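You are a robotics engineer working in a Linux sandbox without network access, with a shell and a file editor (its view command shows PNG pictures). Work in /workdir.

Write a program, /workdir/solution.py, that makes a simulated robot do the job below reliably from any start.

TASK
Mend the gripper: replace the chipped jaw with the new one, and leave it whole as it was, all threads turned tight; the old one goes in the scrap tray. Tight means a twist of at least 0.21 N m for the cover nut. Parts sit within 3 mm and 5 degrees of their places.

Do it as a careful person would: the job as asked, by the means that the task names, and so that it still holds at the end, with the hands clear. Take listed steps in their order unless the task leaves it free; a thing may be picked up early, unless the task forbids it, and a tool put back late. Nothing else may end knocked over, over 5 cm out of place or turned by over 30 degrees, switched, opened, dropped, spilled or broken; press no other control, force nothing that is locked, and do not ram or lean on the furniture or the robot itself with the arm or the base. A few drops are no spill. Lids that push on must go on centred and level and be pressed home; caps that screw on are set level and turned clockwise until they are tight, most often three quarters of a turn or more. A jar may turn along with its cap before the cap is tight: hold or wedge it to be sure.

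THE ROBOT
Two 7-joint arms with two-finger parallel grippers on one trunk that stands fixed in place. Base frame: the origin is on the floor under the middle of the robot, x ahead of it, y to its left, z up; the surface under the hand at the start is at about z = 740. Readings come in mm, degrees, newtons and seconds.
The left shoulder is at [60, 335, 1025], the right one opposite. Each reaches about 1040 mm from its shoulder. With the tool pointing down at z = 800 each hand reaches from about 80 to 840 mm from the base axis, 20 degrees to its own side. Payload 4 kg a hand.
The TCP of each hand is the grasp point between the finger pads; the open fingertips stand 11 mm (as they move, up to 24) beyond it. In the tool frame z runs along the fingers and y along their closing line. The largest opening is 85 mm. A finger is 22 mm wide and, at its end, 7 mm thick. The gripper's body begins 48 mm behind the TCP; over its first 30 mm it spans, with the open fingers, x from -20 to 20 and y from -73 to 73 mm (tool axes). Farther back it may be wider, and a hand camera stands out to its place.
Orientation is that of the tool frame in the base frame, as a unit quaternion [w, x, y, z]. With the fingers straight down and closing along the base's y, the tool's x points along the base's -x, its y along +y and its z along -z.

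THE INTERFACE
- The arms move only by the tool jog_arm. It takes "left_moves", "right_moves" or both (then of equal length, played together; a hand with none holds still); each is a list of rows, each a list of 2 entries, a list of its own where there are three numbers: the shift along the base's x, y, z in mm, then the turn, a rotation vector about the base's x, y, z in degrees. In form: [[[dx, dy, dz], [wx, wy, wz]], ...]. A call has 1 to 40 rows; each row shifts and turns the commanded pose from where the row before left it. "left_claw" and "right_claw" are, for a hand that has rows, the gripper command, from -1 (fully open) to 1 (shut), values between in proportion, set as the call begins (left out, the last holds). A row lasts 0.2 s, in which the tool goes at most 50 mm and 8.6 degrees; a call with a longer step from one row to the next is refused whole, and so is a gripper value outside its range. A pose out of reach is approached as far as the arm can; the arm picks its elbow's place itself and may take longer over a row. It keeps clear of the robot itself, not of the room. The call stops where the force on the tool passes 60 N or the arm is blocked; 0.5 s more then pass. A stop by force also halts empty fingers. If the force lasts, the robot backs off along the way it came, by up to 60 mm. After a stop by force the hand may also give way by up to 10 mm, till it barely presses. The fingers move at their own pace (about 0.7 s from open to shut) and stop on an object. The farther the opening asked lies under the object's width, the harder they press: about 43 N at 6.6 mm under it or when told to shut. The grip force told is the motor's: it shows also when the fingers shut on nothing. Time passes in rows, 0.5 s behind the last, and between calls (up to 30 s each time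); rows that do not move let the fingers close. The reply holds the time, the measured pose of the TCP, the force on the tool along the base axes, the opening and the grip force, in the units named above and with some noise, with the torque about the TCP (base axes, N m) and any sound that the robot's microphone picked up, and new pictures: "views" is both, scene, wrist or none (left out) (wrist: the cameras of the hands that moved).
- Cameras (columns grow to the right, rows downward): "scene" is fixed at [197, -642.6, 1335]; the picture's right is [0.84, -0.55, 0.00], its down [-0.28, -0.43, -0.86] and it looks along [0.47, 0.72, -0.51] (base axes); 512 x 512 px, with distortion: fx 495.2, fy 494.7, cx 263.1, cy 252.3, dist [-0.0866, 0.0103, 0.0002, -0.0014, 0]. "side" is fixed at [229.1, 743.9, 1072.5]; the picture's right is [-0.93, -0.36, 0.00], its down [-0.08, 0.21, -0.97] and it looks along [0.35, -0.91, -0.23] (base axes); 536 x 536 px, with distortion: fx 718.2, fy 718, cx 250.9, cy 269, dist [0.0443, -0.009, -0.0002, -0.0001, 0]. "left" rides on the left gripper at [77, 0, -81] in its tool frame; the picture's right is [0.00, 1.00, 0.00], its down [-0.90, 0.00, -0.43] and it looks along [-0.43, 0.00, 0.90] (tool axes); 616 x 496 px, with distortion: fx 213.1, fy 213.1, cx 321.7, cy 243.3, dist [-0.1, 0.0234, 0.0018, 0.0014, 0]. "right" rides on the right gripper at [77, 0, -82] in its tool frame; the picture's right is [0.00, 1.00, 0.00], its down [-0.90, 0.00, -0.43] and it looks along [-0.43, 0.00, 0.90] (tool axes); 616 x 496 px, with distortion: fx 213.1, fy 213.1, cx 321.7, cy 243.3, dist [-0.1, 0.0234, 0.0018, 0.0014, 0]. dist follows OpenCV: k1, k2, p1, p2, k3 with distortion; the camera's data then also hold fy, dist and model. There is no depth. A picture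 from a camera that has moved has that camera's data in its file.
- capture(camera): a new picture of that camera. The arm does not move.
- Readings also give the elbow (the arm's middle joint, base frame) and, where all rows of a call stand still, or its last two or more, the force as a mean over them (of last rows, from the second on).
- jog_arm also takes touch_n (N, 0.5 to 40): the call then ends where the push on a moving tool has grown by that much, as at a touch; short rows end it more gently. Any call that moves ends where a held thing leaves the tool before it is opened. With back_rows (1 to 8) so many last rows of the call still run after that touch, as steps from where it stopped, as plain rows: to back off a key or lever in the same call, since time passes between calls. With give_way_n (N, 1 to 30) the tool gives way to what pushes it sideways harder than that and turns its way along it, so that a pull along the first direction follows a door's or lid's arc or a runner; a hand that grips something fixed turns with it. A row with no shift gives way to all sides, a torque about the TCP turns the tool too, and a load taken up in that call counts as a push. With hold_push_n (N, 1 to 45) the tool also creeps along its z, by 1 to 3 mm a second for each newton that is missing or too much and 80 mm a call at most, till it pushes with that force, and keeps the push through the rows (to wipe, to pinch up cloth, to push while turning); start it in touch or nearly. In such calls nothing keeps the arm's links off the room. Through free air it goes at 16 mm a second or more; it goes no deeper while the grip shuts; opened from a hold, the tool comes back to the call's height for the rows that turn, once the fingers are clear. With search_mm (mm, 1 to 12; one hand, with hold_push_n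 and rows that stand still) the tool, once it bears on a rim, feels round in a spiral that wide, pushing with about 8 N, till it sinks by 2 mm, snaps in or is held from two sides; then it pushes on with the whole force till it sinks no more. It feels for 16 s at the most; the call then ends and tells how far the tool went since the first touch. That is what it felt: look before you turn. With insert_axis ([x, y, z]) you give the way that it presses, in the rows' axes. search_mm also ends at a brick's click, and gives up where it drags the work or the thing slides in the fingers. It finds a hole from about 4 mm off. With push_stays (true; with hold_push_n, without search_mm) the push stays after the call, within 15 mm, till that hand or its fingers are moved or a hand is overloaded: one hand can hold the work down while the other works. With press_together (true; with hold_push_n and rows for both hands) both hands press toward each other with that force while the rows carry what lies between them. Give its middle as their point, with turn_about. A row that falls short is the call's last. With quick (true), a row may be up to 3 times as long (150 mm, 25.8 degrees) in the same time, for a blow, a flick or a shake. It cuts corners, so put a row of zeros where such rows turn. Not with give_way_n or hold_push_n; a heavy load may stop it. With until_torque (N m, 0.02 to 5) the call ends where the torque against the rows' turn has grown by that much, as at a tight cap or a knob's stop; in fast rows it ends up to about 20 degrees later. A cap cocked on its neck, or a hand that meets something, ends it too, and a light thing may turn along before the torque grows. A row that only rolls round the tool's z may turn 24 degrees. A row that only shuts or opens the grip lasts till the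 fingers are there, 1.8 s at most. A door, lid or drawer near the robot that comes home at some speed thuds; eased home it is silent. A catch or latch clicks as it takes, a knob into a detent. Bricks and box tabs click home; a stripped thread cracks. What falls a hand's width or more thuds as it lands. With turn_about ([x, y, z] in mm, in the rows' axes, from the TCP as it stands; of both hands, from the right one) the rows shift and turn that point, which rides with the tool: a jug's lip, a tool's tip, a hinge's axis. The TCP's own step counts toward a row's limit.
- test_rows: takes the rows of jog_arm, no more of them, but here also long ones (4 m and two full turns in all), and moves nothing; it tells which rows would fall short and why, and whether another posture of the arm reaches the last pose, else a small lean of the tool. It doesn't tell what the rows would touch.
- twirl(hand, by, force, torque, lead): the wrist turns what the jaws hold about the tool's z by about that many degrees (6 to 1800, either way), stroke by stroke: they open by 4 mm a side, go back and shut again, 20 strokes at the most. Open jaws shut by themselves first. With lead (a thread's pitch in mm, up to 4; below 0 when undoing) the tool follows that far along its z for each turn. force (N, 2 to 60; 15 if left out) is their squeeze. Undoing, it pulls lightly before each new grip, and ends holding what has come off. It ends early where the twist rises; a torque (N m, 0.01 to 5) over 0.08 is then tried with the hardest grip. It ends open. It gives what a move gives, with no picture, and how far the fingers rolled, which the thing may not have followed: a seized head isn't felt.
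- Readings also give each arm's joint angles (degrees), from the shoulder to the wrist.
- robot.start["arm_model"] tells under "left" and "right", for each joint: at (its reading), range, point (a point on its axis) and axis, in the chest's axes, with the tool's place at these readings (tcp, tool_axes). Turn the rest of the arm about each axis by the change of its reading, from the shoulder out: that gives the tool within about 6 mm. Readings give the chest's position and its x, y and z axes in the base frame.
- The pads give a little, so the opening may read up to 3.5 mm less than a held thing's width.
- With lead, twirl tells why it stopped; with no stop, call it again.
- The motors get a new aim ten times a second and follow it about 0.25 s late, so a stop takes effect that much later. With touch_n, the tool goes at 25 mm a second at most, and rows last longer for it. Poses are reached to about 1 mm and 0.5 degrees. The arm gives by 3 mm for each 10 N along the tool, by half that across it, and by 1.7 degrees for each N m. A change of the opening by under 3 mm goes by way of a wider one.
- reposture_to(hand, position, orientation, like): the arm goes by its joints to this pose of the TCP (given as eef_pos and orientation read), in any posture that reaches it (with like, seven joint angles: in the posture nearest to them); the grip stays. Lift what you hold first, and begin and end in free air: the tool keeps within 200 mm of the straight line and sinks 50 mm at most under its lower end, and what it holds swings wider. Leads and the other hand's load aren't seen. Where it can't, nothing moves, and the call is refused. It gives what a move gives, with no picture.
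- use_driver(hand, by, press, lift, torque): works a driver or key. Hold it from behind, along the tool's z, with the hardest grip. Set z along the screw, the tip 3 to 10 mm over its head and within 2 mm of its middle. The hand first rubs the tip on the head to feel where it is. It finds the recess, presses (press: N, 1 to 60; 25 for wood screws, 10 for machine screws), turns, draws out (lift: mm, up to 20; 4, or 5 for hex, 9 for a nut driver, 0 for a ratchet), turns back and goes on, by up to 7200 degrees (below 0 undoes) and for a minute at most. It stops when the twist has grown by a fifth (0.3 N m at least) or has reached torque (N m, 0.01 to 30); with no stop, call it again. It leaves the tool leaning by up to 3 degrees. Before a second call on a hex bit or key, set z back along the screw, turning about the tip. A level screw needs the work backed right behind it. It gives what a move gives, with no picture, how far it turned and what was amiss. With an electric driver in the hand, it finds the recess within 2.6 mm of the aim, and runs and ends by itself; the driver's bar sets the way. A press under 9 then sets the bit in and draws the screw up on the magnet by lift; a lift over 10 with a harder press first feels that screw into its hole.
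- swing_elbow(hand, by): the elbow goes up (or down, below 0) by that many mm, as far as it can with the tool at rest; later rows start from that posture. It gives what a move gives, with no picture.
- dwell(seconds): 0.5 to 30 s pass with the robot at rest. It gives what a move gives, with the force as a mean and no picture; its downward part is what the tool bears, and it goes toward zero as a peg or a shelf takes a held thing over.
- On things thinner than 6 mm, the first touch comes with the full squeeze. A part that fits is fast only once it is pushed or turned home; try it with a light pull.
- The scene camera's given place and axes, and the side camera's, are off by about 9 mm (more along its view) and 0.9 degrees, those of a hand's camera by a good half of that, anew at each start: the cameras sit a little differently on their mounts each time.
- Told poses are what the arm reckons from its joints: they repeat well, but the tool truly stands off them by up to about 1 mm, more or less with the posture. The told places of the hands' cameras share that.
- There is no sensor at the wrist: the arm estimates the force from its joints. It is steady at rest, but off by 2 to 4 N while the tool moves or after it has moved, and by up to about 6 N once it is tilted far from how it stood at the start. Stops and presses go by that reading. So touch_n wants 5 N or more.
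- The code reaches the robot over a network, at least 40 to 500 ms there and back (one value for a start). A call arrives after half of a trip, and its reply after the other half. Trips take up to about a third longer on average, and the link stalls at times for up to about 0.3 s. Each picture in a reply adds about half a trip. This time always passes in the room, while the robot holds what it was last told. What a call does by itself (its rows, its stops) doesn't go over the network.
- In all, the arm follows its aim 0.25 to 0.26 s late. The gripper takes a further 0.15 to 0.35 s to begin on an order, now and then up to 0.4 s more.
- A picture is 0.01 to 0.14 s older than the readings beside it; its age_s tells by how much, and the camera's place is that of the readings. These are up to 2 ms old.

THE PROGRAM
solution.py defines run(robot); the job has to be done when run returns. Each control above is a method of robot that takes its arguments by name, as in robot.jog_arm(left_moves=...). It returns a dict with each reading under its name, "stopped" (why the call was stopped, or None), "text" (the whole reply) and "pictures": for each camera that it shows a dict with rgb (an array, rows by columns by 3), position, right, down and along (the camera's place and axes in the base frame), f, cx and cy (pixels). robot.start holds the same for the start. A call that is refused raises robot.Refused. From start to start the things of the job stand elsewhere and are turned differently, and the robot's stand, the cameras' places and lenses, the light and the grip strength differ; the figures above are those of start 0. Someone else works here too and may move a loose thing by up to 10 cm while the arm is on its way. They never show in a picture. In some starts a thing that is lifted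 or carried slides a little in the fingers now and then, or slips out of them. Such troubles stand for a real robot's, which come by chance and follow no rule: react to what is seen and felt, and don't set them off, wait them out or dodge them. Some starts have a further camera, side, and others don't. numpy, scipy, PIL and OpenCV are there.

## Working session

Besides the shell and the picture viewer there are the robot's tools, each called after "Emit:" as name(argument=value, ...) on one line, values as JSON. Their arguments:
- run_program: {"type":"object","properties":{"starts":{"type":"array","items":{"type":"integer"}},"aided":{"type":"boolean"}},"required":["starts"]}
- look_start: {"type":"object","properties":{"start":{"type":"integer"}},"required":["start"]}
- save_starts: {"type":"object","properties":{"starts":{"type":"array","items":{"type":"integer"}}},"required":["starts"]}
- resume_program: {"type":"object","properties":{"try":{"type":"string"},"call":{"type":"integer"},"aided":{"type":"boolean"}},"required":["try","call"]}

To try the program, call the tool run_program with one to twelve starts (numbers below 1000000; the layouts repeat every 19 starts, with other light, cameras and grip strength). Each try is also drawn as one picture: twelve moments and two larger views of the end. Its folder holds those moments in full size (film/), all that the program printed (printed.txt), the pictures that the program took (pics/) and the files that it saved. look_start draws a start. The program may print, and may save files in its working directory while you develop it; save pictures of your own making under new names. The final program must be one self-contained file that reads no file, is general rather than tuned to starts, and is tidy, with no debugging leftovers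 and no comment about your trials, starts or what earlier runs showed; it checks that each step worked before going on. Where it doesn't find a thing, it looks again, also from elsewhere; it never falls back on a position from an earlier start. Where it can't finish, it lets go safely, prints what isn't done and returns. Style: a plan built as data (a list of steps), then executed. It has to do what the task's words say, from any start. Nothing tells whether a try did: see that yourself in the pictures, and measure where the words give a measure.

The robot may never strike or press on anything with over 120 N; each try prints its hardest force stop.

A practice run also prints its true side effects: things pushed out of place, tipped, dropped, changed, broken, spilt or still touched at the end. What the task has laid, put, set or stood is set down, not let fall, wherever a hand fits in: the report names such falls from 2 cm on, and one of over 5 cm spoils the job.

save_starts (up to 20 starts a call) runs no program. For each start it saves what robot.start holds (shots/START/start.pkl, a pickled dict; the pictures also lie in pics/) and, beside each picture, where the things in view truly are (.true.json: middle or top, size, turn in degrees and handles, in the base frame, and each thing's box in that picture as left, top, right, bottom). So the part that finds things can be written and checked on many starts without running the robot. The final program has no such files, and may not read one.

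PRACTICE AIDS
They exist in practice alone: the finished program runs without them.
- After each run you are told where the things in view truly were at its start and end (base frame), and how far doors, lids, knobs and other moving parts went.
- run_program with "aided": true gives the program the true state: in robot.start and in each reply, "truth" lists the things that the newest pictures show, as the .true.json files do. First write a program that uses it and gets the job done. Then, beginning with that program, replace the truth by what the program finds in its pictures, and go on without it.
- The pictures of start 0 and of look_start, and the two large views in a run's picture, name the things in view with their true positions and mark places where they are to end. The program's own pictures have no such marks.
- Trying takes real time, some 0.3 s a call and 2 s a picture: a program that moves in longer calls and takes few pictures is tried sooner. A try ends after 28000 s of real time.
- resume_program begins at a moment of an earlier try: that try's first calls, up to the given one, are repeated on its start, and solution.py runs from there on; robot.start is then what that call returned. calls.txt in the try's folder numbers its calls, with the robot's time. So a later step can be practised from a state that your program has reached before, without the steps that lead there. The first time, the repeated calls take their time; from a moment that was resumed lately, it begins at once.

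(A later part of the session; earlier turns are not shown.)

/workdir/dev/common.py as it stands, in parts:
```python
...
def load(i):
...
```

View /workdir/my/m_scene0.png

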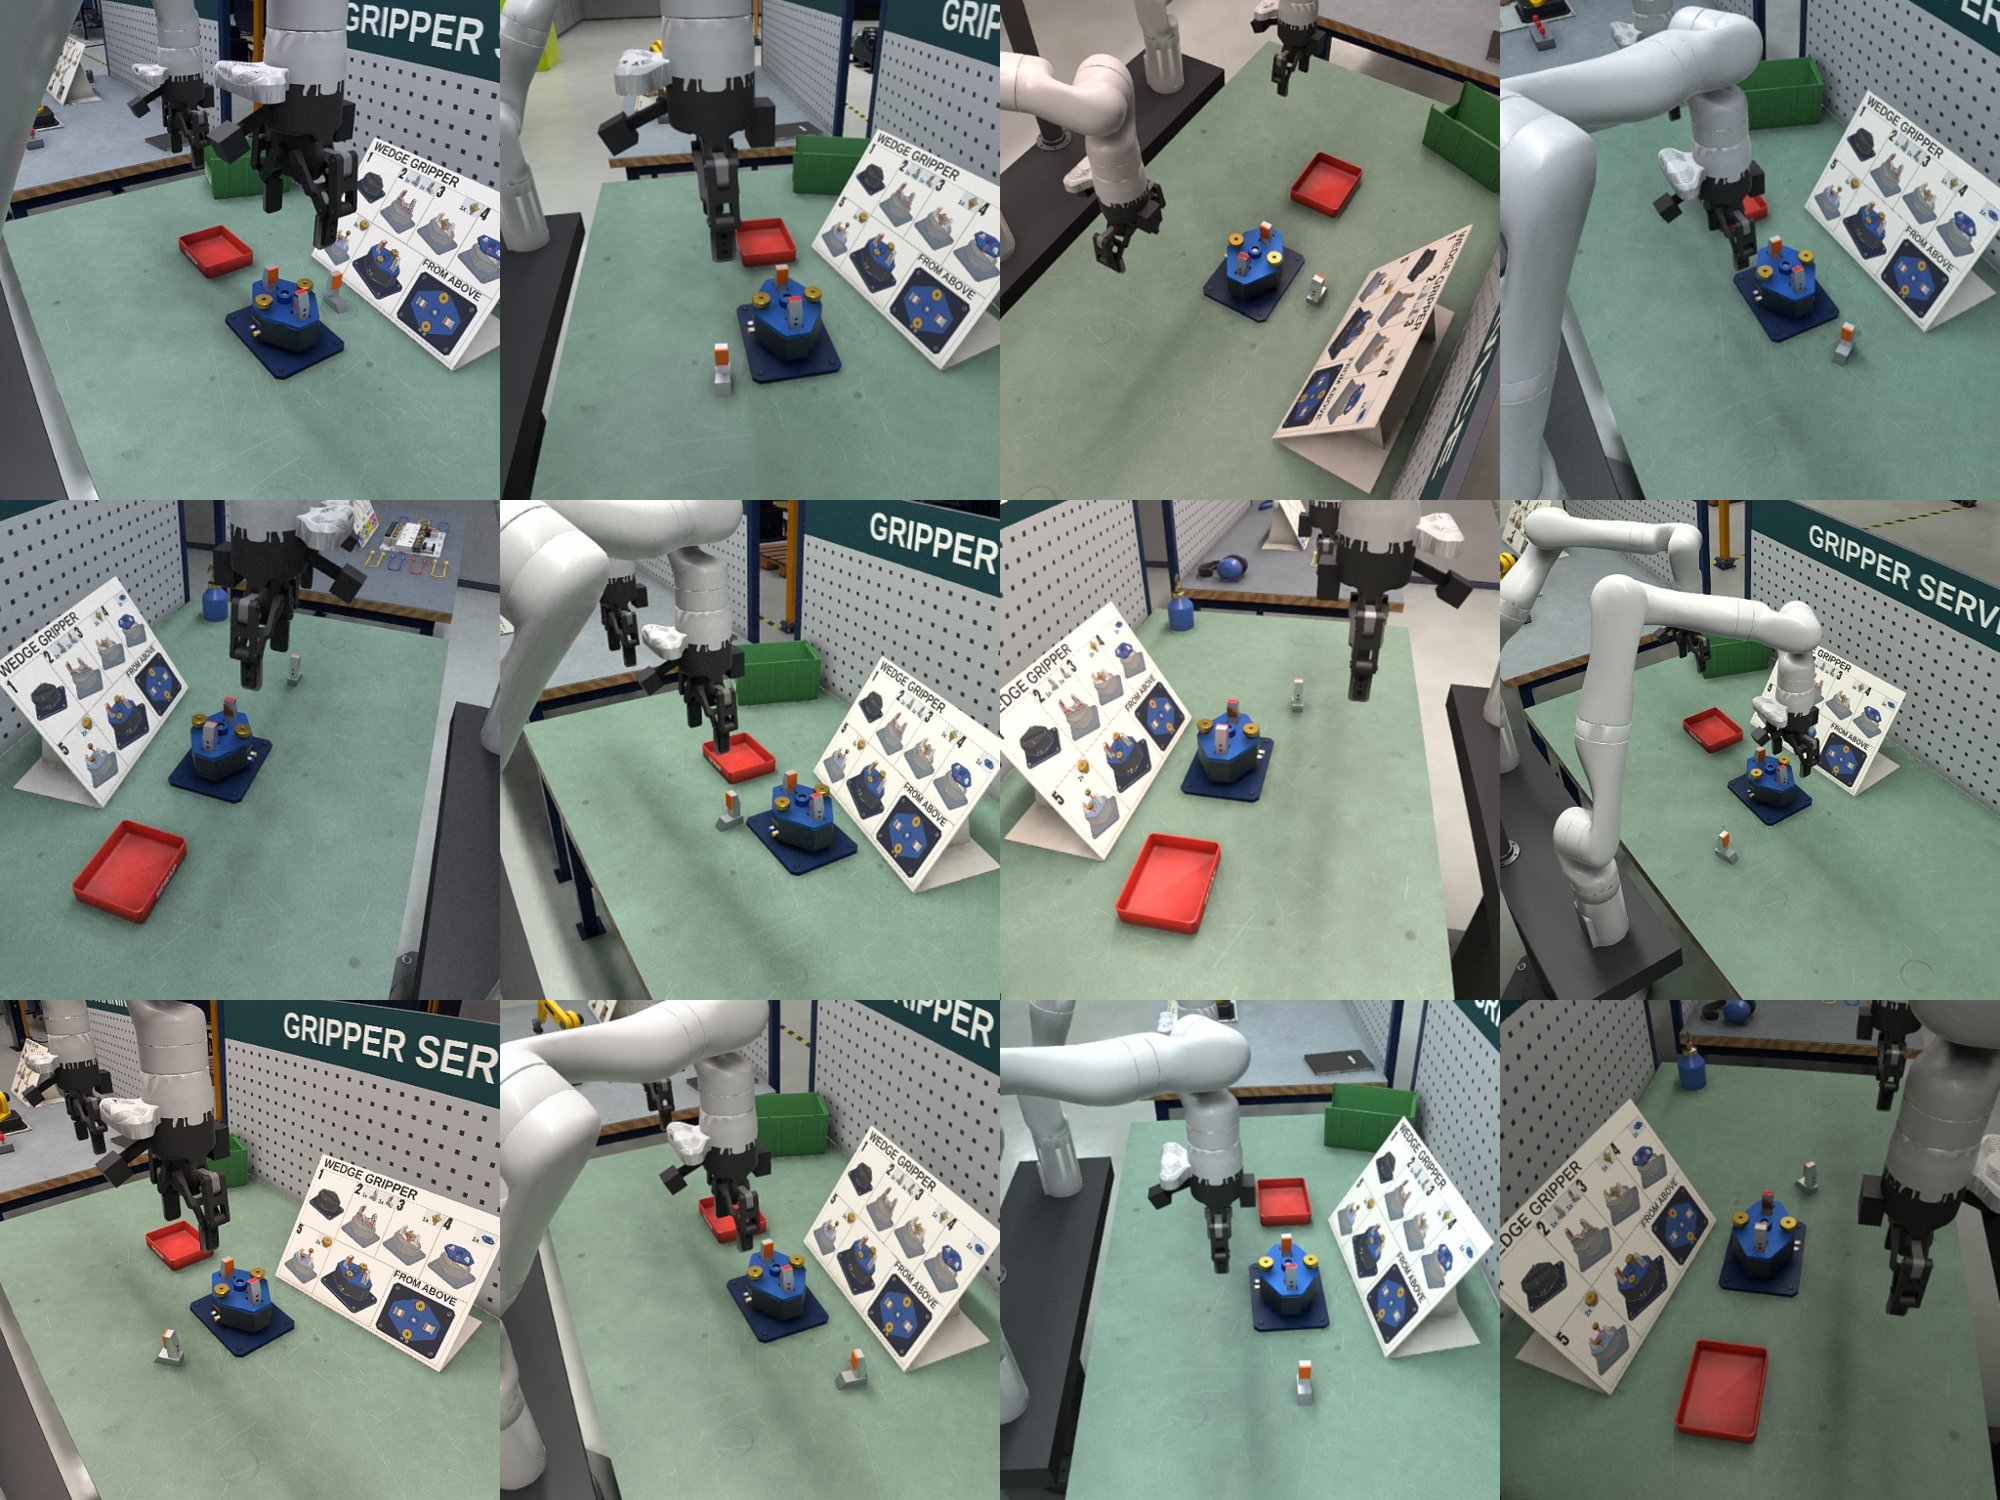

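```bash
cd /workdir; cat > dev/base.py <<'E'
import numpy as np, cv2, pickle, math
from scipy.spatial.transform import Rotation as Rot

DOWN = np.array([[-1., 0, 0], [0, 1, 0], [0, 0, -1]])
def rz(d): return Rot.from_euler('z', d, degrees=True).as_matrix()
def ry(d): return Rot.from_euler('y', d, degrees=True).as_matrix()
def rx(d): return Rot.from_euler('x', d, degrees=True).as_matrix()
def down(yaw=0, pitch=0): return rz(yaw) @ ry(pitch) @ DOWN
def q2m(q): return Rot.from_quat([q[1], q[2], q[3], q[0]]).as_matrix()

class Arm:
    def __init__(s, robot, side):
        s.r, s.side = robot, side
        s.last = robot.start
        s.sync()
        s.n = 0
    def sync(s):
        s.p, s.R = s.pos, s.rot
    @property
    def pos(s): return np.array(s.last[s.side + '_eef_pos'], float)
    @property
    def rot(s): return q2m(s.last[s.side + '_orientation'])
    @property
    def force(s): return np.array(s.last[s.side + '_contact_force'], float)
    @property
    def width(s): return s.last[s.side + '_grip_width']
    def jog(s, rows, claw=None, **k):
        a = {s.side + '_moves': [[list(map(float, d)), list(map(float, w))] for d, w in rows]}
        if claw is not None: a[s.side + '_claw'] = float(claw)
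        s.last = s.r.jog_arm(**a, **k)
        if s.last['stopped'] or any(x in k for x in ('hold_push_n', 'give_way_n')):
            s.sync()
        else:
            for d, w in rows:
                s.p = s.p + d; s.R = Rot.from_rotvec(w, degrees=True).as_matrix() @ s.R
        return s.last
    def go(s, p=None, R=None, step=40, width=None, still=0, **k):
        p = s.p if p is None else np.array(p, float); R = s.R if R is None else R
        d = p - s.p; w = Rot.from_matrix(R @ s.R.T).as_rotvec(degrees=True)
        n = max(1, math.ceil(np.linalg.norm(d) / step), math.ceil(np.linalg.norm(w) / 8))
        n = min(n, 40 - still)
        return s.jog([(d / n, w / n)] * n + [(np.zeros(3), np.zeros(3))] * still, None if width is None else 1 - 2 * width / 85, **k)
    def grip(s, width, **k):
        return s.jog([(np.zeros(3), np.zeros(3))], 1 - 2 * width / 85, **k)
    def say(s, tag):
        L = s.last
        print(tag, 't', L['clock'], 'pos', s.pos, 'cmd', s.p.round(1), 'F', s.force, 'T', L[s.side + '_wrist_torque'], 'w', s.width, 'gf', L[s.side + '_grip_force'], 'stop', L['stopped'], {k: v for k, v in L.items() if not k.startswith(('left', 'right', 'chest')) and k not in ('text', 'pictures', 'clock', 'stopped', 'truth', 'arm_model')})
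    def snap(s, tag, cam=None):
        cam = cam or s.side
        r = s.r.capture(camera=cam)
        pickle.dump({'pic': r['pictures'][cam], 'truth': r.get('truth'), 'pos': s.pos, 'rot': s.rot, 'w': s.width}, open(f'{tag}.pkl', 'wb'))
        return r
CAM = np.array([77., 0, -81.5]); ALONG = np.array([-.43, 0, .903])
def view_pose(target, dist, R):
    return np.array(target, float) - R @ ALONG * dist - R @ CAM
def things(r, name):
    t = r['truth']
    if isinstance(t, dict): t = t.get('things') or [o for v in t.values() for o in (v['things'] if isinstance(v, dict) else v)]
    return [o for o in t if o['name'] == name]
E
cat dev/base.py - > solution.py <<'E'
def run(robot):
    print(robot.start['truth'])
    a = Arm(robot, 'right'); l = Arm(robot, 'left')
    l.go([400, 400, 1100])
    c = np.array([590, -50, 824.])
    R = down(0, -30)
    for i, (y, z) in enumerate([(-57, 873), (50, 910), (-57, 910), (-160, 910), (50, 830), (-57, 830), (-160, 830)]):
        x = 745 + (z - 740) * 0.65
        a.go(view_pose([x, y, z + 20], 260 if i == 0 else 175, R if z > 850 else down(0, -10)), R if z > 850 else down(0, -10)); a.say(f'leaf{i}'); a.snap(f'leaf{i}')
    a.go([560, -50, 1000], down())
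    print(a.last['text'])
    for i, (yaw, pitch, d) in enumerate([(0, 25, 180), (0, 0, 185), (0, -35, 200), (90, 0, 185), (90, -35, 220), (45, -35, 210)]):
        R = down(yaw, pitch)
        a.go(view_pose(c, d, R), R); a.say(f'g{i}'); a.snap(f'g{i}')
    a.go([480, -200, 1000], down(90))
    j = np.array([489, -208, 777.])
    for i, (yaw, pitch, d) in enumerate([(100, 0, 190), (100, -40, 175), (10, -30, 185), (10, 25, 175)]):
        R = down(yaw, pitch)
        a.go(view_pose(j, d, R) + [0, 0, 60], R);a.go(view_pose(j, d, R), R); a.say(f'j{i}'); a.snap(f'j{i}'); a.go(a.p+[0,0,60])
E
```

```text
(no output)
```

Emit:
run_program(starts=[13], aided=true)

```text
start 13: the program ran to its end; ended at 64 s after 45 calls; force stops 0; side effects: none; picture: runs/002_start13/film.png
truly, at the start (base frame, mm): gripper jaw middle [590.0, -15.0, 829.0], turned 90.0 degrees; new jaw middle [489.0, -208.0, 777.0], turned 10.0 degrees; drive wedge middle [590.0, -50.0, 802.0], turned -90.0 degrees; gripper cover middle [590.0, -50.0, 824.0], turned -90.0 degrees; cover nut middle [546.0, -50.0, 830.0], turned -90.0 degrees; cover nut middle [634.0, -50.0, 830.0], turned -90.0 degrees; chipped jaw middle [590.0, -85.0, 829.0], turned -90.0 degrees; scrap top [610.0, 250.0, 744.0], turned -90.0 degrees; scrap tray middle [610.0, 250.0, 757.0], turned -90.0 degrees; leaflet middle [838.0, -57.0, 873.0], turned -92.0 degrees
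truly, at the end (base frame, mm): gripper jaw middle [590.0, -15.0, 829.0], turned 90.0 degrees; new jaw middle [489.0, -208.0, 777.0], turned 10.0 degrees; drive wedge middle [590.0, -50.0, 802.0], turned -90.0 degrees; gripper cover middle [590.0, -50.0, 824.0], turned -90.0 degrees; cover nut middle [546.0, -50.0, 830.0], turned -90.0 degrees; cover nut middle [634.0, -50.0, 830.0], turned -90.0 degrees; chipped jaw middle [590.0, -85.0, 829.0], turned -90.0 degrees; scrap top [610.0, 250.0, 744.0], turned -90.0 degrees; leaflet middle [838.0, -57.0, 873.0], turned -92.0 degrees; scrap tray middle [610.0, 250.0, 757.0], turned -90.0 degrees
top None {}
leaf4 t 14.5 pos [786.5 -34.2 950.6] cmd [791.9  50.  925.7] F [0.5 0.4 0.1] T [-0.21, -0.02, -0.01] w 85.1 gf 0.2 stop None {}
leaf5 t 16.4 pos [ 786.1 -141.2  950.2] cmd [791.9 -57.  925.7] F [ 0.1 -0.7  0.5] T [0.08, 0.02, -0.01] w 85.1 gf 0.1 stop None {}
leaf6 t 18.8 pos [ 787.4 -243.7  950. ] cmd [ 791.9 -160.   925.7] F [ 0.4 -0.4  0.9] T [-0.13, -0.19, -0.09] w 85.1 gf 0.0 stop None {}
clock: 21.4
left_eef_pos: [399.8, 399.9, 1100.4]
left_orientation: [0.0, 0.0, 1.0, 0.0]
left_contact_force: [-1.8, -0.6, 0.5]
left_wrist_torque: [0.1, -0.33, 0.22]
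left_grip_width: 85.1
left_grip_force: 0.1
left_joint angles: [-69.3, 15.4, -73.5, 90.0, 14.8, 85.7, 175.3]
left_elbow: [88.0, 432.9, 1432.0]
right_eef_pos: [554.6, -133.5, 1024.1]
right_orientation: [0.063, 0.001, 0.998, 0.002]
right_contact_force: [1.3, -0.9, -0.2]
right_wrist_torque: [0.15, 0.11, -0.11]
right_grip_width: 85.1
right_grip_force: 0.0
right_joint angles: [1.8, 31.3, -36.8, 75.0, 22.9, 73.8, 141.1]
right_elbow: [275.0, -330.1, 1386.0]
right joints allow a turn about the tool's z of: [360.0, -60.0]
chest position: [0.1, -0.0, 1024.7]
chest axes: [[1.0, 0.0, 0.0], [0.0, 1.0, 0.0], [0.0, 0.0, 1.0]]
g0 t 23.8 pos [ 618.8 -134.7  922.5] cmd [623.9 -50.  897.6] F [0.  0.7 1.5] T [-0.02, -0.15, -0.05] w 85.1 gf 0.1 stop None {}
g1 t 26.5 pos [ 582.5 -134.9  933.2] cmd [587.4 -50.  909.6] F [ 0.4 -1.5 -0.7] T [0.21, -0.08, 0.11] w 85.1 gf 0.0 stop None {}
g2 t 29.4 pos [ 521.2 -134.2  924.4] cmd [525.8 -50.  900. ] F [-1.6 -0.5 -0.8] T [-0.01, -0.59, -0.02] w 85.1 gf 0.1 stop None {}
g3 t 34.1 pos [ 585.7 -137.1  934. ] cmd [590.  -52.5 909.6] F [ 0.2 -1.   0.1] T [0.13, -0.12, -0.09] w 85.1 gf 0.2 stop None {}
g4 t 36.4 pos [ 586.2 -215.9  934. ] cmd [ 590.  -131.6  909.9] F [-0.7 -1.1  1.4] T [0.12, -0.3, -0.18] w 85.1 gf 0.1 stop None {}
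g5 t 38.6 pos [ 533.9 -185.8  929.2] cmd [ 538.4 -101.6  904.9] F [-0.3 -1.4  0. ] T [0.21, -0.16, 0.0] w 85.1 gf 0.1 stop None {}
j0 t 43.7 pos [ 485.9 -297.6  891.6] cmd [ 489.8 -212.6  867.1] F [-0.3 -0.5  0.6] T [0.07, -0.17, -0.18] w 85.1 gf 0.1 stop None {}
j1 t 48.2 pos [ 493.1 -340.   862. ] cmd [ 497.3 -255.1  836.7] F [-0.1 -1.7  2.8] T [-0.1, -0.34, -0.14] w 85.1 gf 0.0 stop None {}
j2 t 54.9 pos [ 440.5 -299.8  920.8] cmd [ 444.7 -215.8  849.8] F [ 0.1 -1.   0.9] T [0.03, -0.11, 0.15] w 85.1 gf 0.1 stop None {}
j3 t 62.7 pos [ 518.2 -285.4  916.3] cmd [ 522.4 -202.1  845.6] F [0.6 0.  2. ] T [0.07, -0.06, -0.14] w 85.1 gf 0.0 stop None {}
```

```bash
cd /workdir; ls runs/002_start13 runs/002_start13/*/; cut -c1-600 runs/002_start13/printed.txt | head -8; cat runs/002_start13/calls.txt | cut -c1-300 | head -12
```

```text
runs/002_start13:
calls.txt
film
film.png
g0.pkl
g1.pkl
g2.pkl
g3.pkl
g4.pkl
g5.pkl
j0.pkl
j1.pkl
j2.pkl
j3.pkl
leaf0.pkl
leaf1.pkl
leaf2.pkl
leaf3.pkl
leaf4.pkl
leaf5.pkl
leaf6.pkl
pics
printed.txt
solution.py

runs/002_start13/film/:
00_0s.png
01_7s.png
02_14s.png
03_21s.png
04_27s.png
05_34s.png
06_41s.png
07_47s.png
08_53s.png
09_58s.png
10_64s.png
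11_64s.png

runs/002_start13/pics/:
000_left.json
000_left.png
000_right.json
000_right.png
000_scene.json
000_scene.png
000_side.json
000_side.png
003_right.json
003_right.png
006_right.json
006_right.png
008_right.json
008_right.png
010_right.json
010_right.png
013_right.json
013_right.png
015_right.json
015_right.png
017_right.json
017_right.png
021_right.json
021_right.png
024_right.json
024_right.png
026_right.json
026_right.png
029_right.json
029_right.png
031_right.json
031_right.png
033_right.json
033_right.png
038_right.json
038_right.png
043_right.json
043_right.png
048_right.json
048_right.png
053_right.json
053_right.png
[{'name': 'gripper jaw', 'centre': [590.0, -15.0, 829.0], 'size': [54.0, 24.0, 74.0], 'yaw': 90.0, 'tilt': 0, 'foot_top_z': [792.0, 866.0]}, {'name': 'new jaw', 'centre': [489.0, -208.0, 777.0], 'size': [54.0, 24.0, 74.0], 'yaw': 10.0, 'tilt': 0, 'foot_top_z': [740.0, 814.0]}, {'name': 'drive wedge', 'centre': [590.0, -50.0, 802.0], 'size': [39.0, 24.0, 56.0], 'yaw': -90.0, 'tilt': 0, 'foot_top_z': [774.0, 830.0]}, {'name': 'gripper cover', 'centre': [590.0, -50.0, 824.0], 'size': [148.0, 116.0, 24.0], 'yaw': -90.0, 'tilt': 0, 'foot_top_z': [812.0, 836.0]}, {'name': 'cover nut', 'centre': [546
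leaf0 t 4.3 pos [ 724.4  -56.7 1007.7] cmd [ 724.7  -57.  1008.3] F [ 0.1 -0.7 -0.8] T [0.02, -0.27, 0.06] w 85.1 gf 0.1 stop None {}
leaf1 t 6.7 pos [805.3  36.3 997.1] cmd [818.8  50.  997.1] F [-0.2 -0.2  1.5] T [-0.01, -0.1, 0.01] w 85.1 gf 0.1 stop None {}
leaf2 t 9.5 pos [805.8 -69.6 996.7] cmd [818.8 -57.  997.1] F [-0.7 -0.5  0. ] T [0.24, -0.27, -0.06] w 85.1 gf 0.1 stop None {}
leaf3 t 11.4 pos [ 806.3 -173.8  998.3] cmd [ 818.8 -160.   997.1] F [ 0.3 -0.9  0.2] T [-0.08, -0.11, -0.08] w 85.1 gf 0.1 stop None {}
leaf4 t 14.5 pos [786.5 -34.2 950.6] cmd [791.9  50.  925.7] F [0.5 0.4 0.1] T [-0.21, -0.02, -0.01] w 85.1 gf 0.2 stop None {}
leaf5 t 16.4 pos [ 786.1 -141.2  950.2] cmd [791.9 -57.  925.7] F [ 0.1 -0.7  0.5] T [0.08, 0.02, -0.01] w 85.1 gf 0.1 stop None {}
leaf6 t 18.8 pos [ 787.4 -243.7  950. ] cmd [ 791.9 -160.   925.7] F [ 0.4 -0.4  0.9] T [-0.13, -0.19, -0.09] w 85.1 gf 0.0 stop None {}
1 2.1 s jog_arm
2 4.3 s jog_arm
3 4.5 s capture
4 6.7 s jog_arm
5 6.9 s capture
6 9.5 s jog_arm
7 9.7 s capture
8 11.4 s jog_arm
9 11.6 s capture
10 14.5 s jog_arm
11 14.7 s capture
12 16.4 s jog_arm
```

View /workdir/runs/002_start13/film.png

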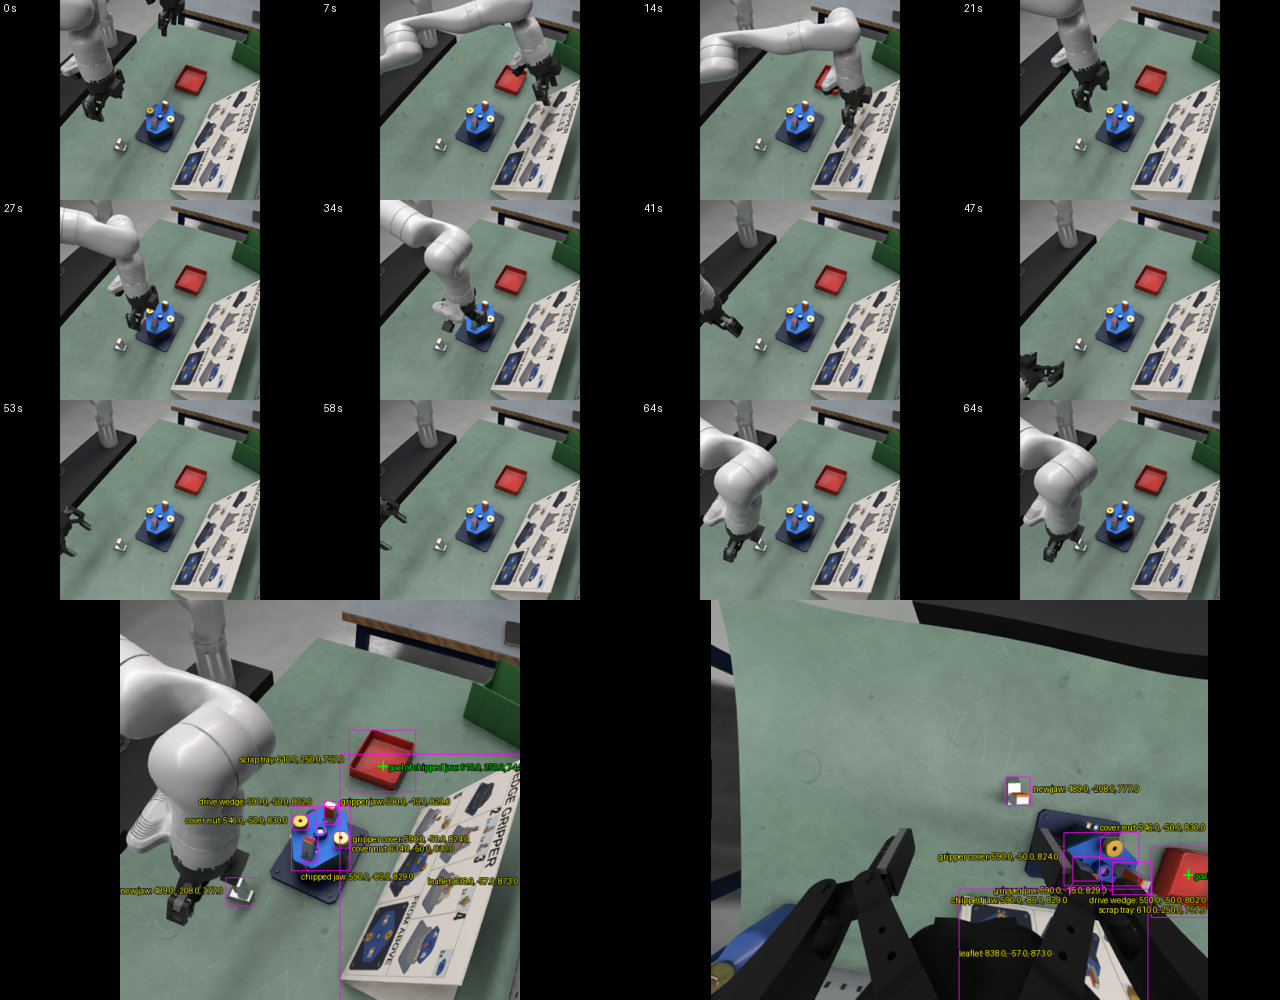

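```bash
cd /workdir; cat > dev/mont.py <<'E'
import sys,pickle,cv2,numpy as np
# usage: mont.py out cols scale crop(x0,y0,x1,y1|-) files...
out,cols,scale,crop=sys.argv[1],int(sys.argv[2]),float(sys.argv[3]),sys.argv[4]
ims=[]
for f in sys.argv[5:]:
    im=pickle.load(open(f,'rb'))['pic']['rgb'][:,:,::-1] if f.endswith('pkl') else cv2.imread(f)
    if crop!='-':
        x0,y0,x1,y1=map(int,crop.split(',')); im=im[y0:y1,x0:x1]
    if scale<0: im=im[::-1,::-1]
    im=cv2.resize(np.ascontiguousarray(im),None,fx=abs(scale),fy=abs(scale),interpolation=cv2.INTER_CUBIC if abs(scale)>1 else cv2.INTER_AREA)
    cv2.putText(im,'/'.join(f.split('/')[-3:]).replace('runs/','').replace('pics/',''),(4,14),0,.45,(0,255,255),1)
    ims.append(im)
h=max(i.shape[0] for i in ims);w=max(i.shape[1] for i in ims)
W=np.zeros((h*((len(ims)+cols-1)//cols),w*cols,3),np.uint8)
for k,i in enumerate(ims): W[k//cols*h:k//cols*h+i.shape[0],k%cols*w:k%cols*w+i.shape[1]]=i
cv2.imwrite(out,W)
E
r=runs/002_start13; python3 dev/mont.py my/a.png 2 -1.7 80,20,560,400 $r/leaf0.pkl $r/leaf2.pkl $r/leaf3.pkl $r/leaf4.pkl; python3 dev/mont.py my/b.png 3 1.0 - $r/g?.pkl
```

```text
(no output)
```

View /workdir/my/a.png

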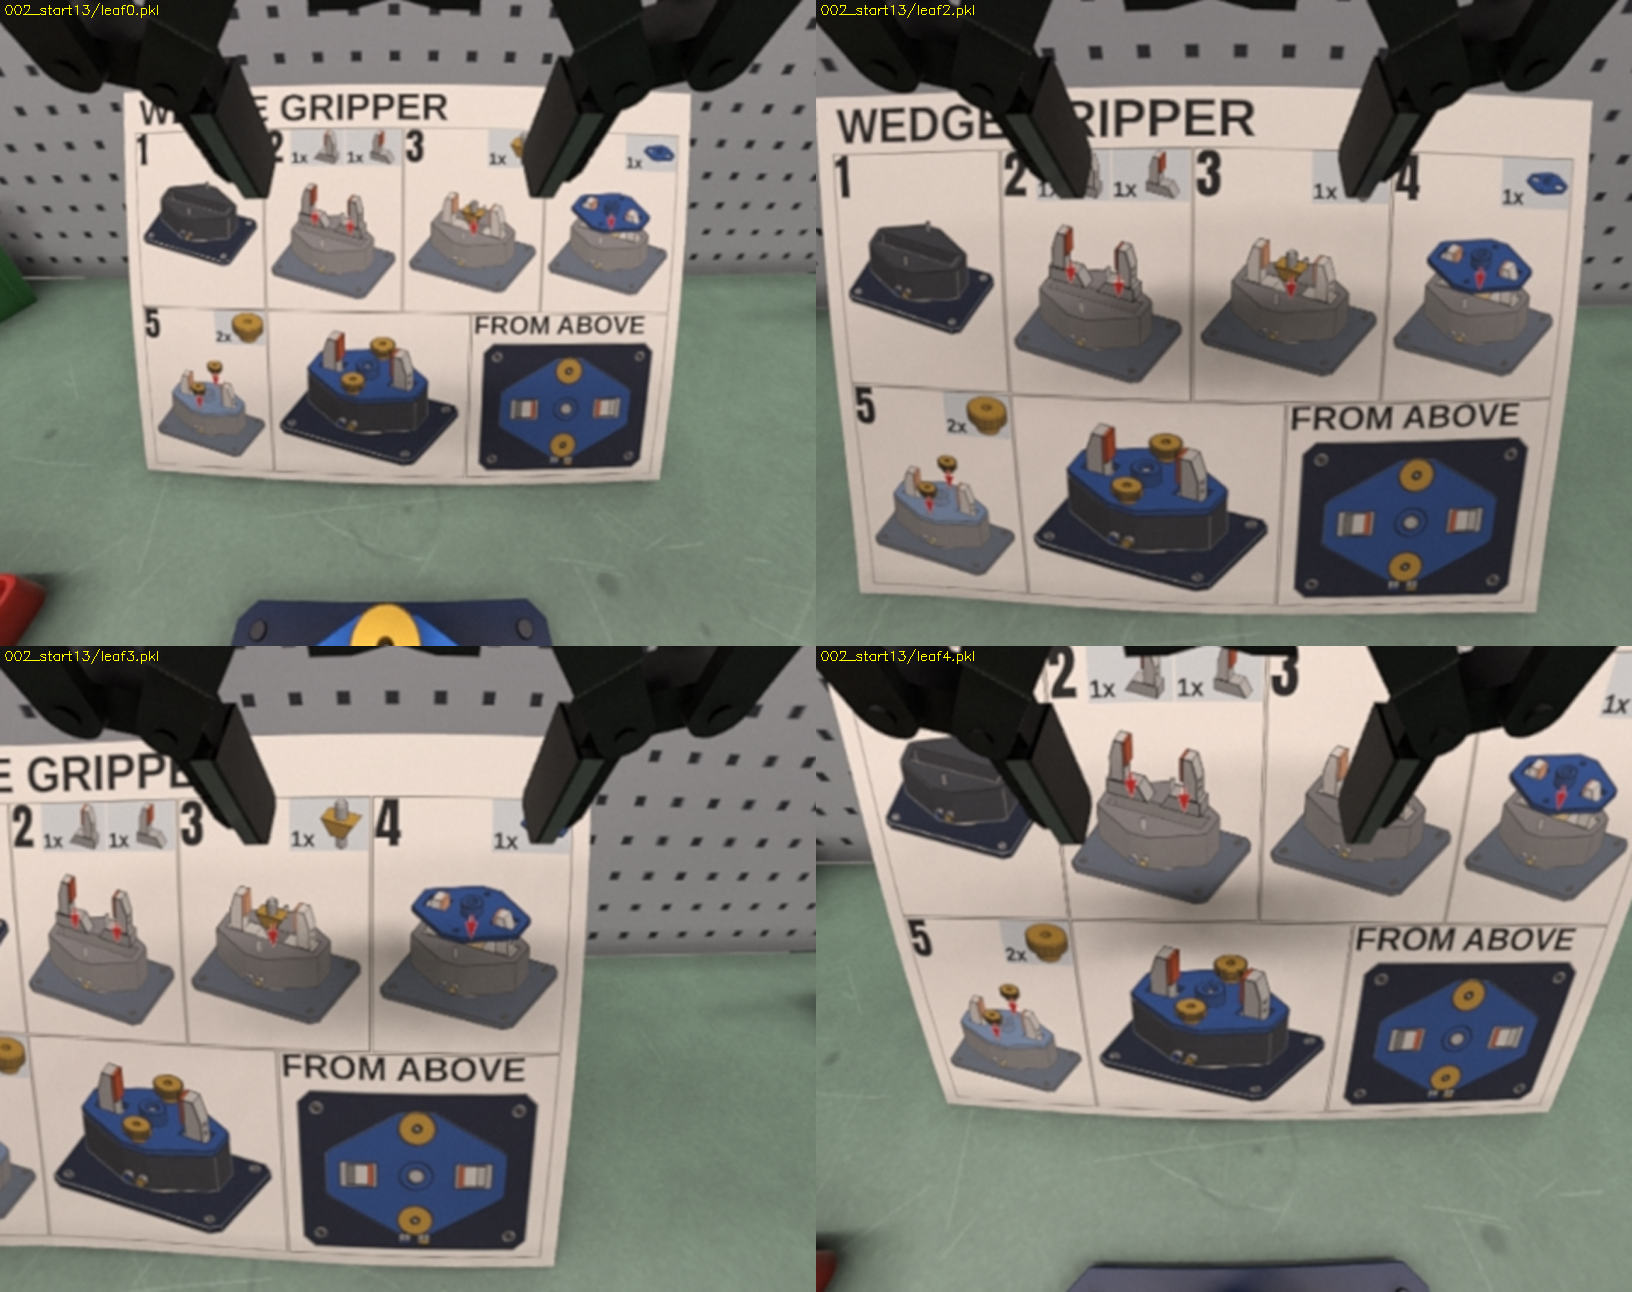

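```bash
cd /workdir; python3 - <<'E'
s=open('dev/base.py').read()
s=s.replace("""@ s.R
        return s.last""","""@ s.R
            if np.linalg.norm(s.p - s.pos) > 6: print('SHORT', s.last['text']); s.sync()
        return s.last""")
open('dev/base.py','w').write(s)
E
cat dev/base.py - > solution.py <<'E'
def run(robot):
    a = Arm(robot, 'right'); l = Arm(robot, 'left')
    l.go([400, 400, 1100])
    c = np.array([590, -50, 824.])
    a.go([560, -50, 1000], down())
    for i, (yaw, pitch, d) in enumerate([(0, 25, 180), (0, 0, 165), (0, -35, 185), (0, -55, 190), (45, -35, 195), (90, 0, 165), (90, -35, 200), (90, -55, 210), (90,25,180)]):
        R = down(yaw, pitch)
        a.go(view_pose(c, d, R), R); a.say(f'g{i}'); a.snap(f'g{i}')
    a.go([590,-50,920], down(90)); a.go([590,-50,865], down(90)); a.say('g9'); a.snap('g9'); a.go([590,-50,920], down(90))
    a.go([480, -200, 1000], down(90))
    j = np.array([489, -208, 777.])
    for i, (yaw, pitch, d) in enumerate([(100, 0, 120), (100, -50, 125), (10, -40, 175), (10, 25, 150), (10, 0, 120), (190, 0, 120), (190,-30,165)]):
        R = down(yaw, pitch)
        if yaw == 190 and pitch == 0: a.go(R=down(100))
        a.go(view_pose(j, d, R) + [0, 0, 80], R);a.go(view_pose(j, d, R), R); a.say(f'j{i}'); a.snap(f'j{i}'); a.go(a.p+[0,0,80])
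    print(a.last['text'])
E
```

```text
(no output)
```

Emit:
run_program(starts=[13], aided=true)

```text
start 13: the program ran to its end; ended at 71 s after 54 calls; force stops 0; side effects: none; picture: runs/003_start13/film.png
truly, at the start (base frame, mm): gripper jaw middle [590.0, -15.0, 829.0], turned 90.0 degrees; new jaw middle [489.0, -208.0, 777.0], turned 10.0 degrees; drive wedge middle [590.0, -50.0, 802.0], turned -90.0 degrees; gripper cover middle [590.0, -50.0, 824.0], turned -90.0 degrees; cover nut middle [546.0, -50.0, 830.0], turned -90.0 degrees; cover nut middle [634.0, -50.0, 830.0], turned -90.0 degrees; chipped jaw middle [590.0, -85.0, 829.0], turned -90.0 degrees; scrap top [610.0, 250.0, 744.0], turned -90.0 degrees; scrap tray middle [610.0, 250.0, 757.0], turned -90.0 degrees; leaflet middle [838.0, -57.0, 873.0], turned -92.0 degrees
truly, at the end (base frame, mm): gripper jaw middle [590.0, -15.0, 829.0], turned 90.0 degrees; new jaw middle [489.0, -208.0, 777.0], turned 10.0 degrees; drive wedge middle [590.0, -50.0, 802.0], turned -90.0 degrees; gripper cover middle [590.0, -50.0, 824.0], turned -90.0 degrees; cover nut middle [546.0, -50.0, 830.0], turned -90.0 degrees; cover nut middle [634.0, -50.0, 830.0], turned -90.0 degrees; chipped jaw middle [590.0, -85.0, 829.0], turned -90.0 degrees; scrap top [610.0, 250.0, 744.0], turned -90.0 degrees; leaflet middle [838.0, -57.0, 873.0], turned -92.0 degrees; scrap tray middle [610.0, 250.0, 757.0], turned -90.0 degrees
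 [0.02, -0.16, -0.13]
right_grip_width: 85.1
right_grip_force: 0.0
right_joint angles: [-18.0, 83.0, -118.0, 92.8, 81.1, 117.2, 175.4]
right_elbow: [452.1, -472.9, 1081.0]
right hand out of reach, approached as far as the arm can: row 1 (row 1: joint 6, 7 at its end (1 is at the shoulder); short by 5.0 mm and 8.0 degrees)
right joints allow a turn about the tool's z of: [360.0, 0.0]
chest position: [0.1, -0.0, 1024.7]
chest axes: [[1.0, 0.0, 0.0], [0.0, 1.0, 0.0], [0.0, 0.0, 1.0]]
j6 t 69.7 pos [ 506.3 -201.1  921.9] cmd [ 506.3 -201.1  921.9] F [0.  0.5 1.5] T [0.02, -0.16, -0.13] w 85.1 gf 0.0 stop None {}
SHORT clock: 71.0
left_eef_pos: [399.8, 399.7, 1099.8]
left_orientation: [0.0, 0.0, 1.0, 0.0]
left_contact_force: [-1.7, 1.0, 1.0]
left_wrist_torque: [-0.08, -0.29, 0.06]
left_grip_width: 85.1
left_grip_force: 0.0
left_joint angles: [-69.3, 15.4, -73.5, 90.2, 14.7, 85.5, 175.3]
left_elbow: [88.0, 432.2, 1432.1]
right_eef_pos: [504.0, -201.0, 941.9]
right_orientation: [0.007, -0.602, 0.799, -0.001]
right_contact_force: [0.9, 0.3, 1.1]
right_wrist_torque: [-0.04, -0.07, -0.07]
right_grip_width: 85.1
right_grip_force: 0.0
right_joint angles: [-18.0, 80.8, -118.8, 91.8, 79.3, 117.7, 175.3]
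right_elbow: [450.0, -472.1, 1097.8]
right hand out of reach, approached as far as the arm can: row 1 (row 1: joint 6, 7 at its end (1 is at the shoulder); short by 20.0 mm and 0.0 degrees)
right joints allow a turn about the tool's z of: [360.0, 0.0]
chest position: [0.1, -0.0, 1024.7]
chest axes: [[1.0, 0.0, 0.0], [0.0, 1.0, 0.0], [0.0, 0.0, 1.0]]
clock: 71.0
left_eef_pos: [399.8, 399.7, 1099.8]
left_orientation: [0.0, 0.0, 1.0, 0.0]
left_contact_force: [-1.7, 1.0, 1.0]
left_wrist_torque: [-0.08, -0.29, 0.06]
left_grip_width: 85.1
left_grip_force: 0.0
left_joint angles: [-69.3, 15.4, -73.5, 90.2, 14.7, 85.5, 175.3]
left_elbow: [88.0, 432.2, 1432.1]
right_eef_pos: [504.0, -201.0, 941.9]
right_orientation: [0.007, -0.602, 0.799, -0.001]
right_contact_force: [0.9, 0.3, 1.1]
right_wrist_torque: [-0.04, -0.07, -0.07]
right_grip_width: 85.1
right_grip_force: 0.0
right_joint angles: [-18.0, 80.8, -118.8, 91.8, 79.3, 117.7, 175.3]
right_elbow: [450.0, -472.1, 1097.8]
right hand out of reach, approached as far as the arm can: row 1 (row 1: joint 6, 7 at its end (1 is at the shoulder); short by 20.0 mm and 0.0 degrees)
right joints allow a turn about the tool's z of: [360.0, 0.0]
chest position: [0.1, -0.0, 1024.7]
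chest axes: [[1.0, 0.0, 0.0], [0.0, 1.0, 0.0], [0.0, 0.0, 1.0]]
```

```bash
cd /workdir; r=runs/003_start13; grep -E '^(g|j)[0-9]' $r/printed.txt | cut -c1-100; python3 dev/mont.py my/b.png 3 2.2 170,110,470,360 $r/g[0-8].pkl; python3 dev/mont.py my/a.png 3 2.2 170,110,470,360 $r/j?.pkl $r/g9.pkl
```

```text
g0 t 5.8 pos [608.3 -49.8 921.5] cmd [608.3 -49.8 921.5] F [-0.1  0.4  1.8] T [0.02, -0.25, -0.29] w
g1 t 7.9 pos [596.2 -50.5 890.7] cmd [596.  -50.  891.5] F [-0.7 -0.5  1.4] T [0.0, -0.18, -0.03] w 
g2 t 10.1 pos [539.6 -50.6 891.8] cmd [538.8 -50.  892.6] F [-0.2  0.   0.8] T [-0.01, -0.11, -0.05]
g3 t 12.5 pos [514.8 -49.5 871.4] cmd [513.5 -50.  871.8] F [-0.2 -1.6  0. ] T [0.22, -0.15, 0.22] w
g4 t 15.0 pos [548.4 -92.2 897.5] cmd [547.7 -92.3 897.6] F [-0.2 -1.   0.4] T [0.06, -0.11, 0.13] w
g5 t 17.7 pos [591.3 -44.6 890.6] cmd [590.  -43.9 891.5] F [ 0.1 -0.3  0.3] T [0.02, -0.14, -0.05] 
g6 t 20.0 pos [ 590.9 -114.5  899.5] cmd [ 590.  -114.2  900. ] F [-0.8 -1.2  1.9] T [0.01, -0.29, -
g7 t 21.9 pos [ 590.6 -146.8  874.2] cmd [ 590.  -146.2  875.1] F [-0.4 -4.3  2.1] T [0.21, -0.29, -
g8 t 25.5 pos [591.2 -16.6 896.7] cmd [590.  -16.1 897.6] F [0.1 1.3 0.8] T [-0.11, -0.07, -0.35] w 
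g9 t 28.7 pos [590.7 -50.8 863.5] cmd [590. -50. 865.] F [1.1 0.1 0.4] T [0.11, -0.08, -0.03] w 85.1
j0 t 34.9 pos [ 485.7 -183.8  801.5] cmd [ 484.6 -183.   803.9] F [ 0.6 -0.4  1.2] T [-0.05, -0.09, 
j1 t 39.7 pos [ 492.1 -218.3  812.9] cmd [ 490.6 -217.   815. ] F [-1.1 -3.6  2.4] T [0.33, -0.28, -
j2 t 48.9 pos [ 443.9 -216.4  901.5] cmd [ 443.9 -216.4  901.5] F [-0.6  0.2  1.2] T [-0.15, -0.21, 
j3 t 54.8 pos [ 522.8 -202.5  820.7] cmd [ 522.6 -202.1  820.6] F [0.2 0.5 1.4] T [0.02, -0.13, -0.2
j4 t 59.8 pos [ 513.3 -203.7  803.9] cmd [ 514.  -203.6  803.9] F [-0.1  0.5  0.5] T [-0.08, -0.05, 
j5 t 66.4 pos [ 509.3 -202.8  883.5] cmd [ 509.3 -202.8  883.5] F [ 0.3 -0.7  1. ] T [0.1, 0.0, -0.1
j6 t 69.7 pos [ 506.3 -201.1  921.9] cmd [ 506.3 -201.1  921.9] F [0.  0.5 1.5] T [0.02, -0.16, -0.1
```

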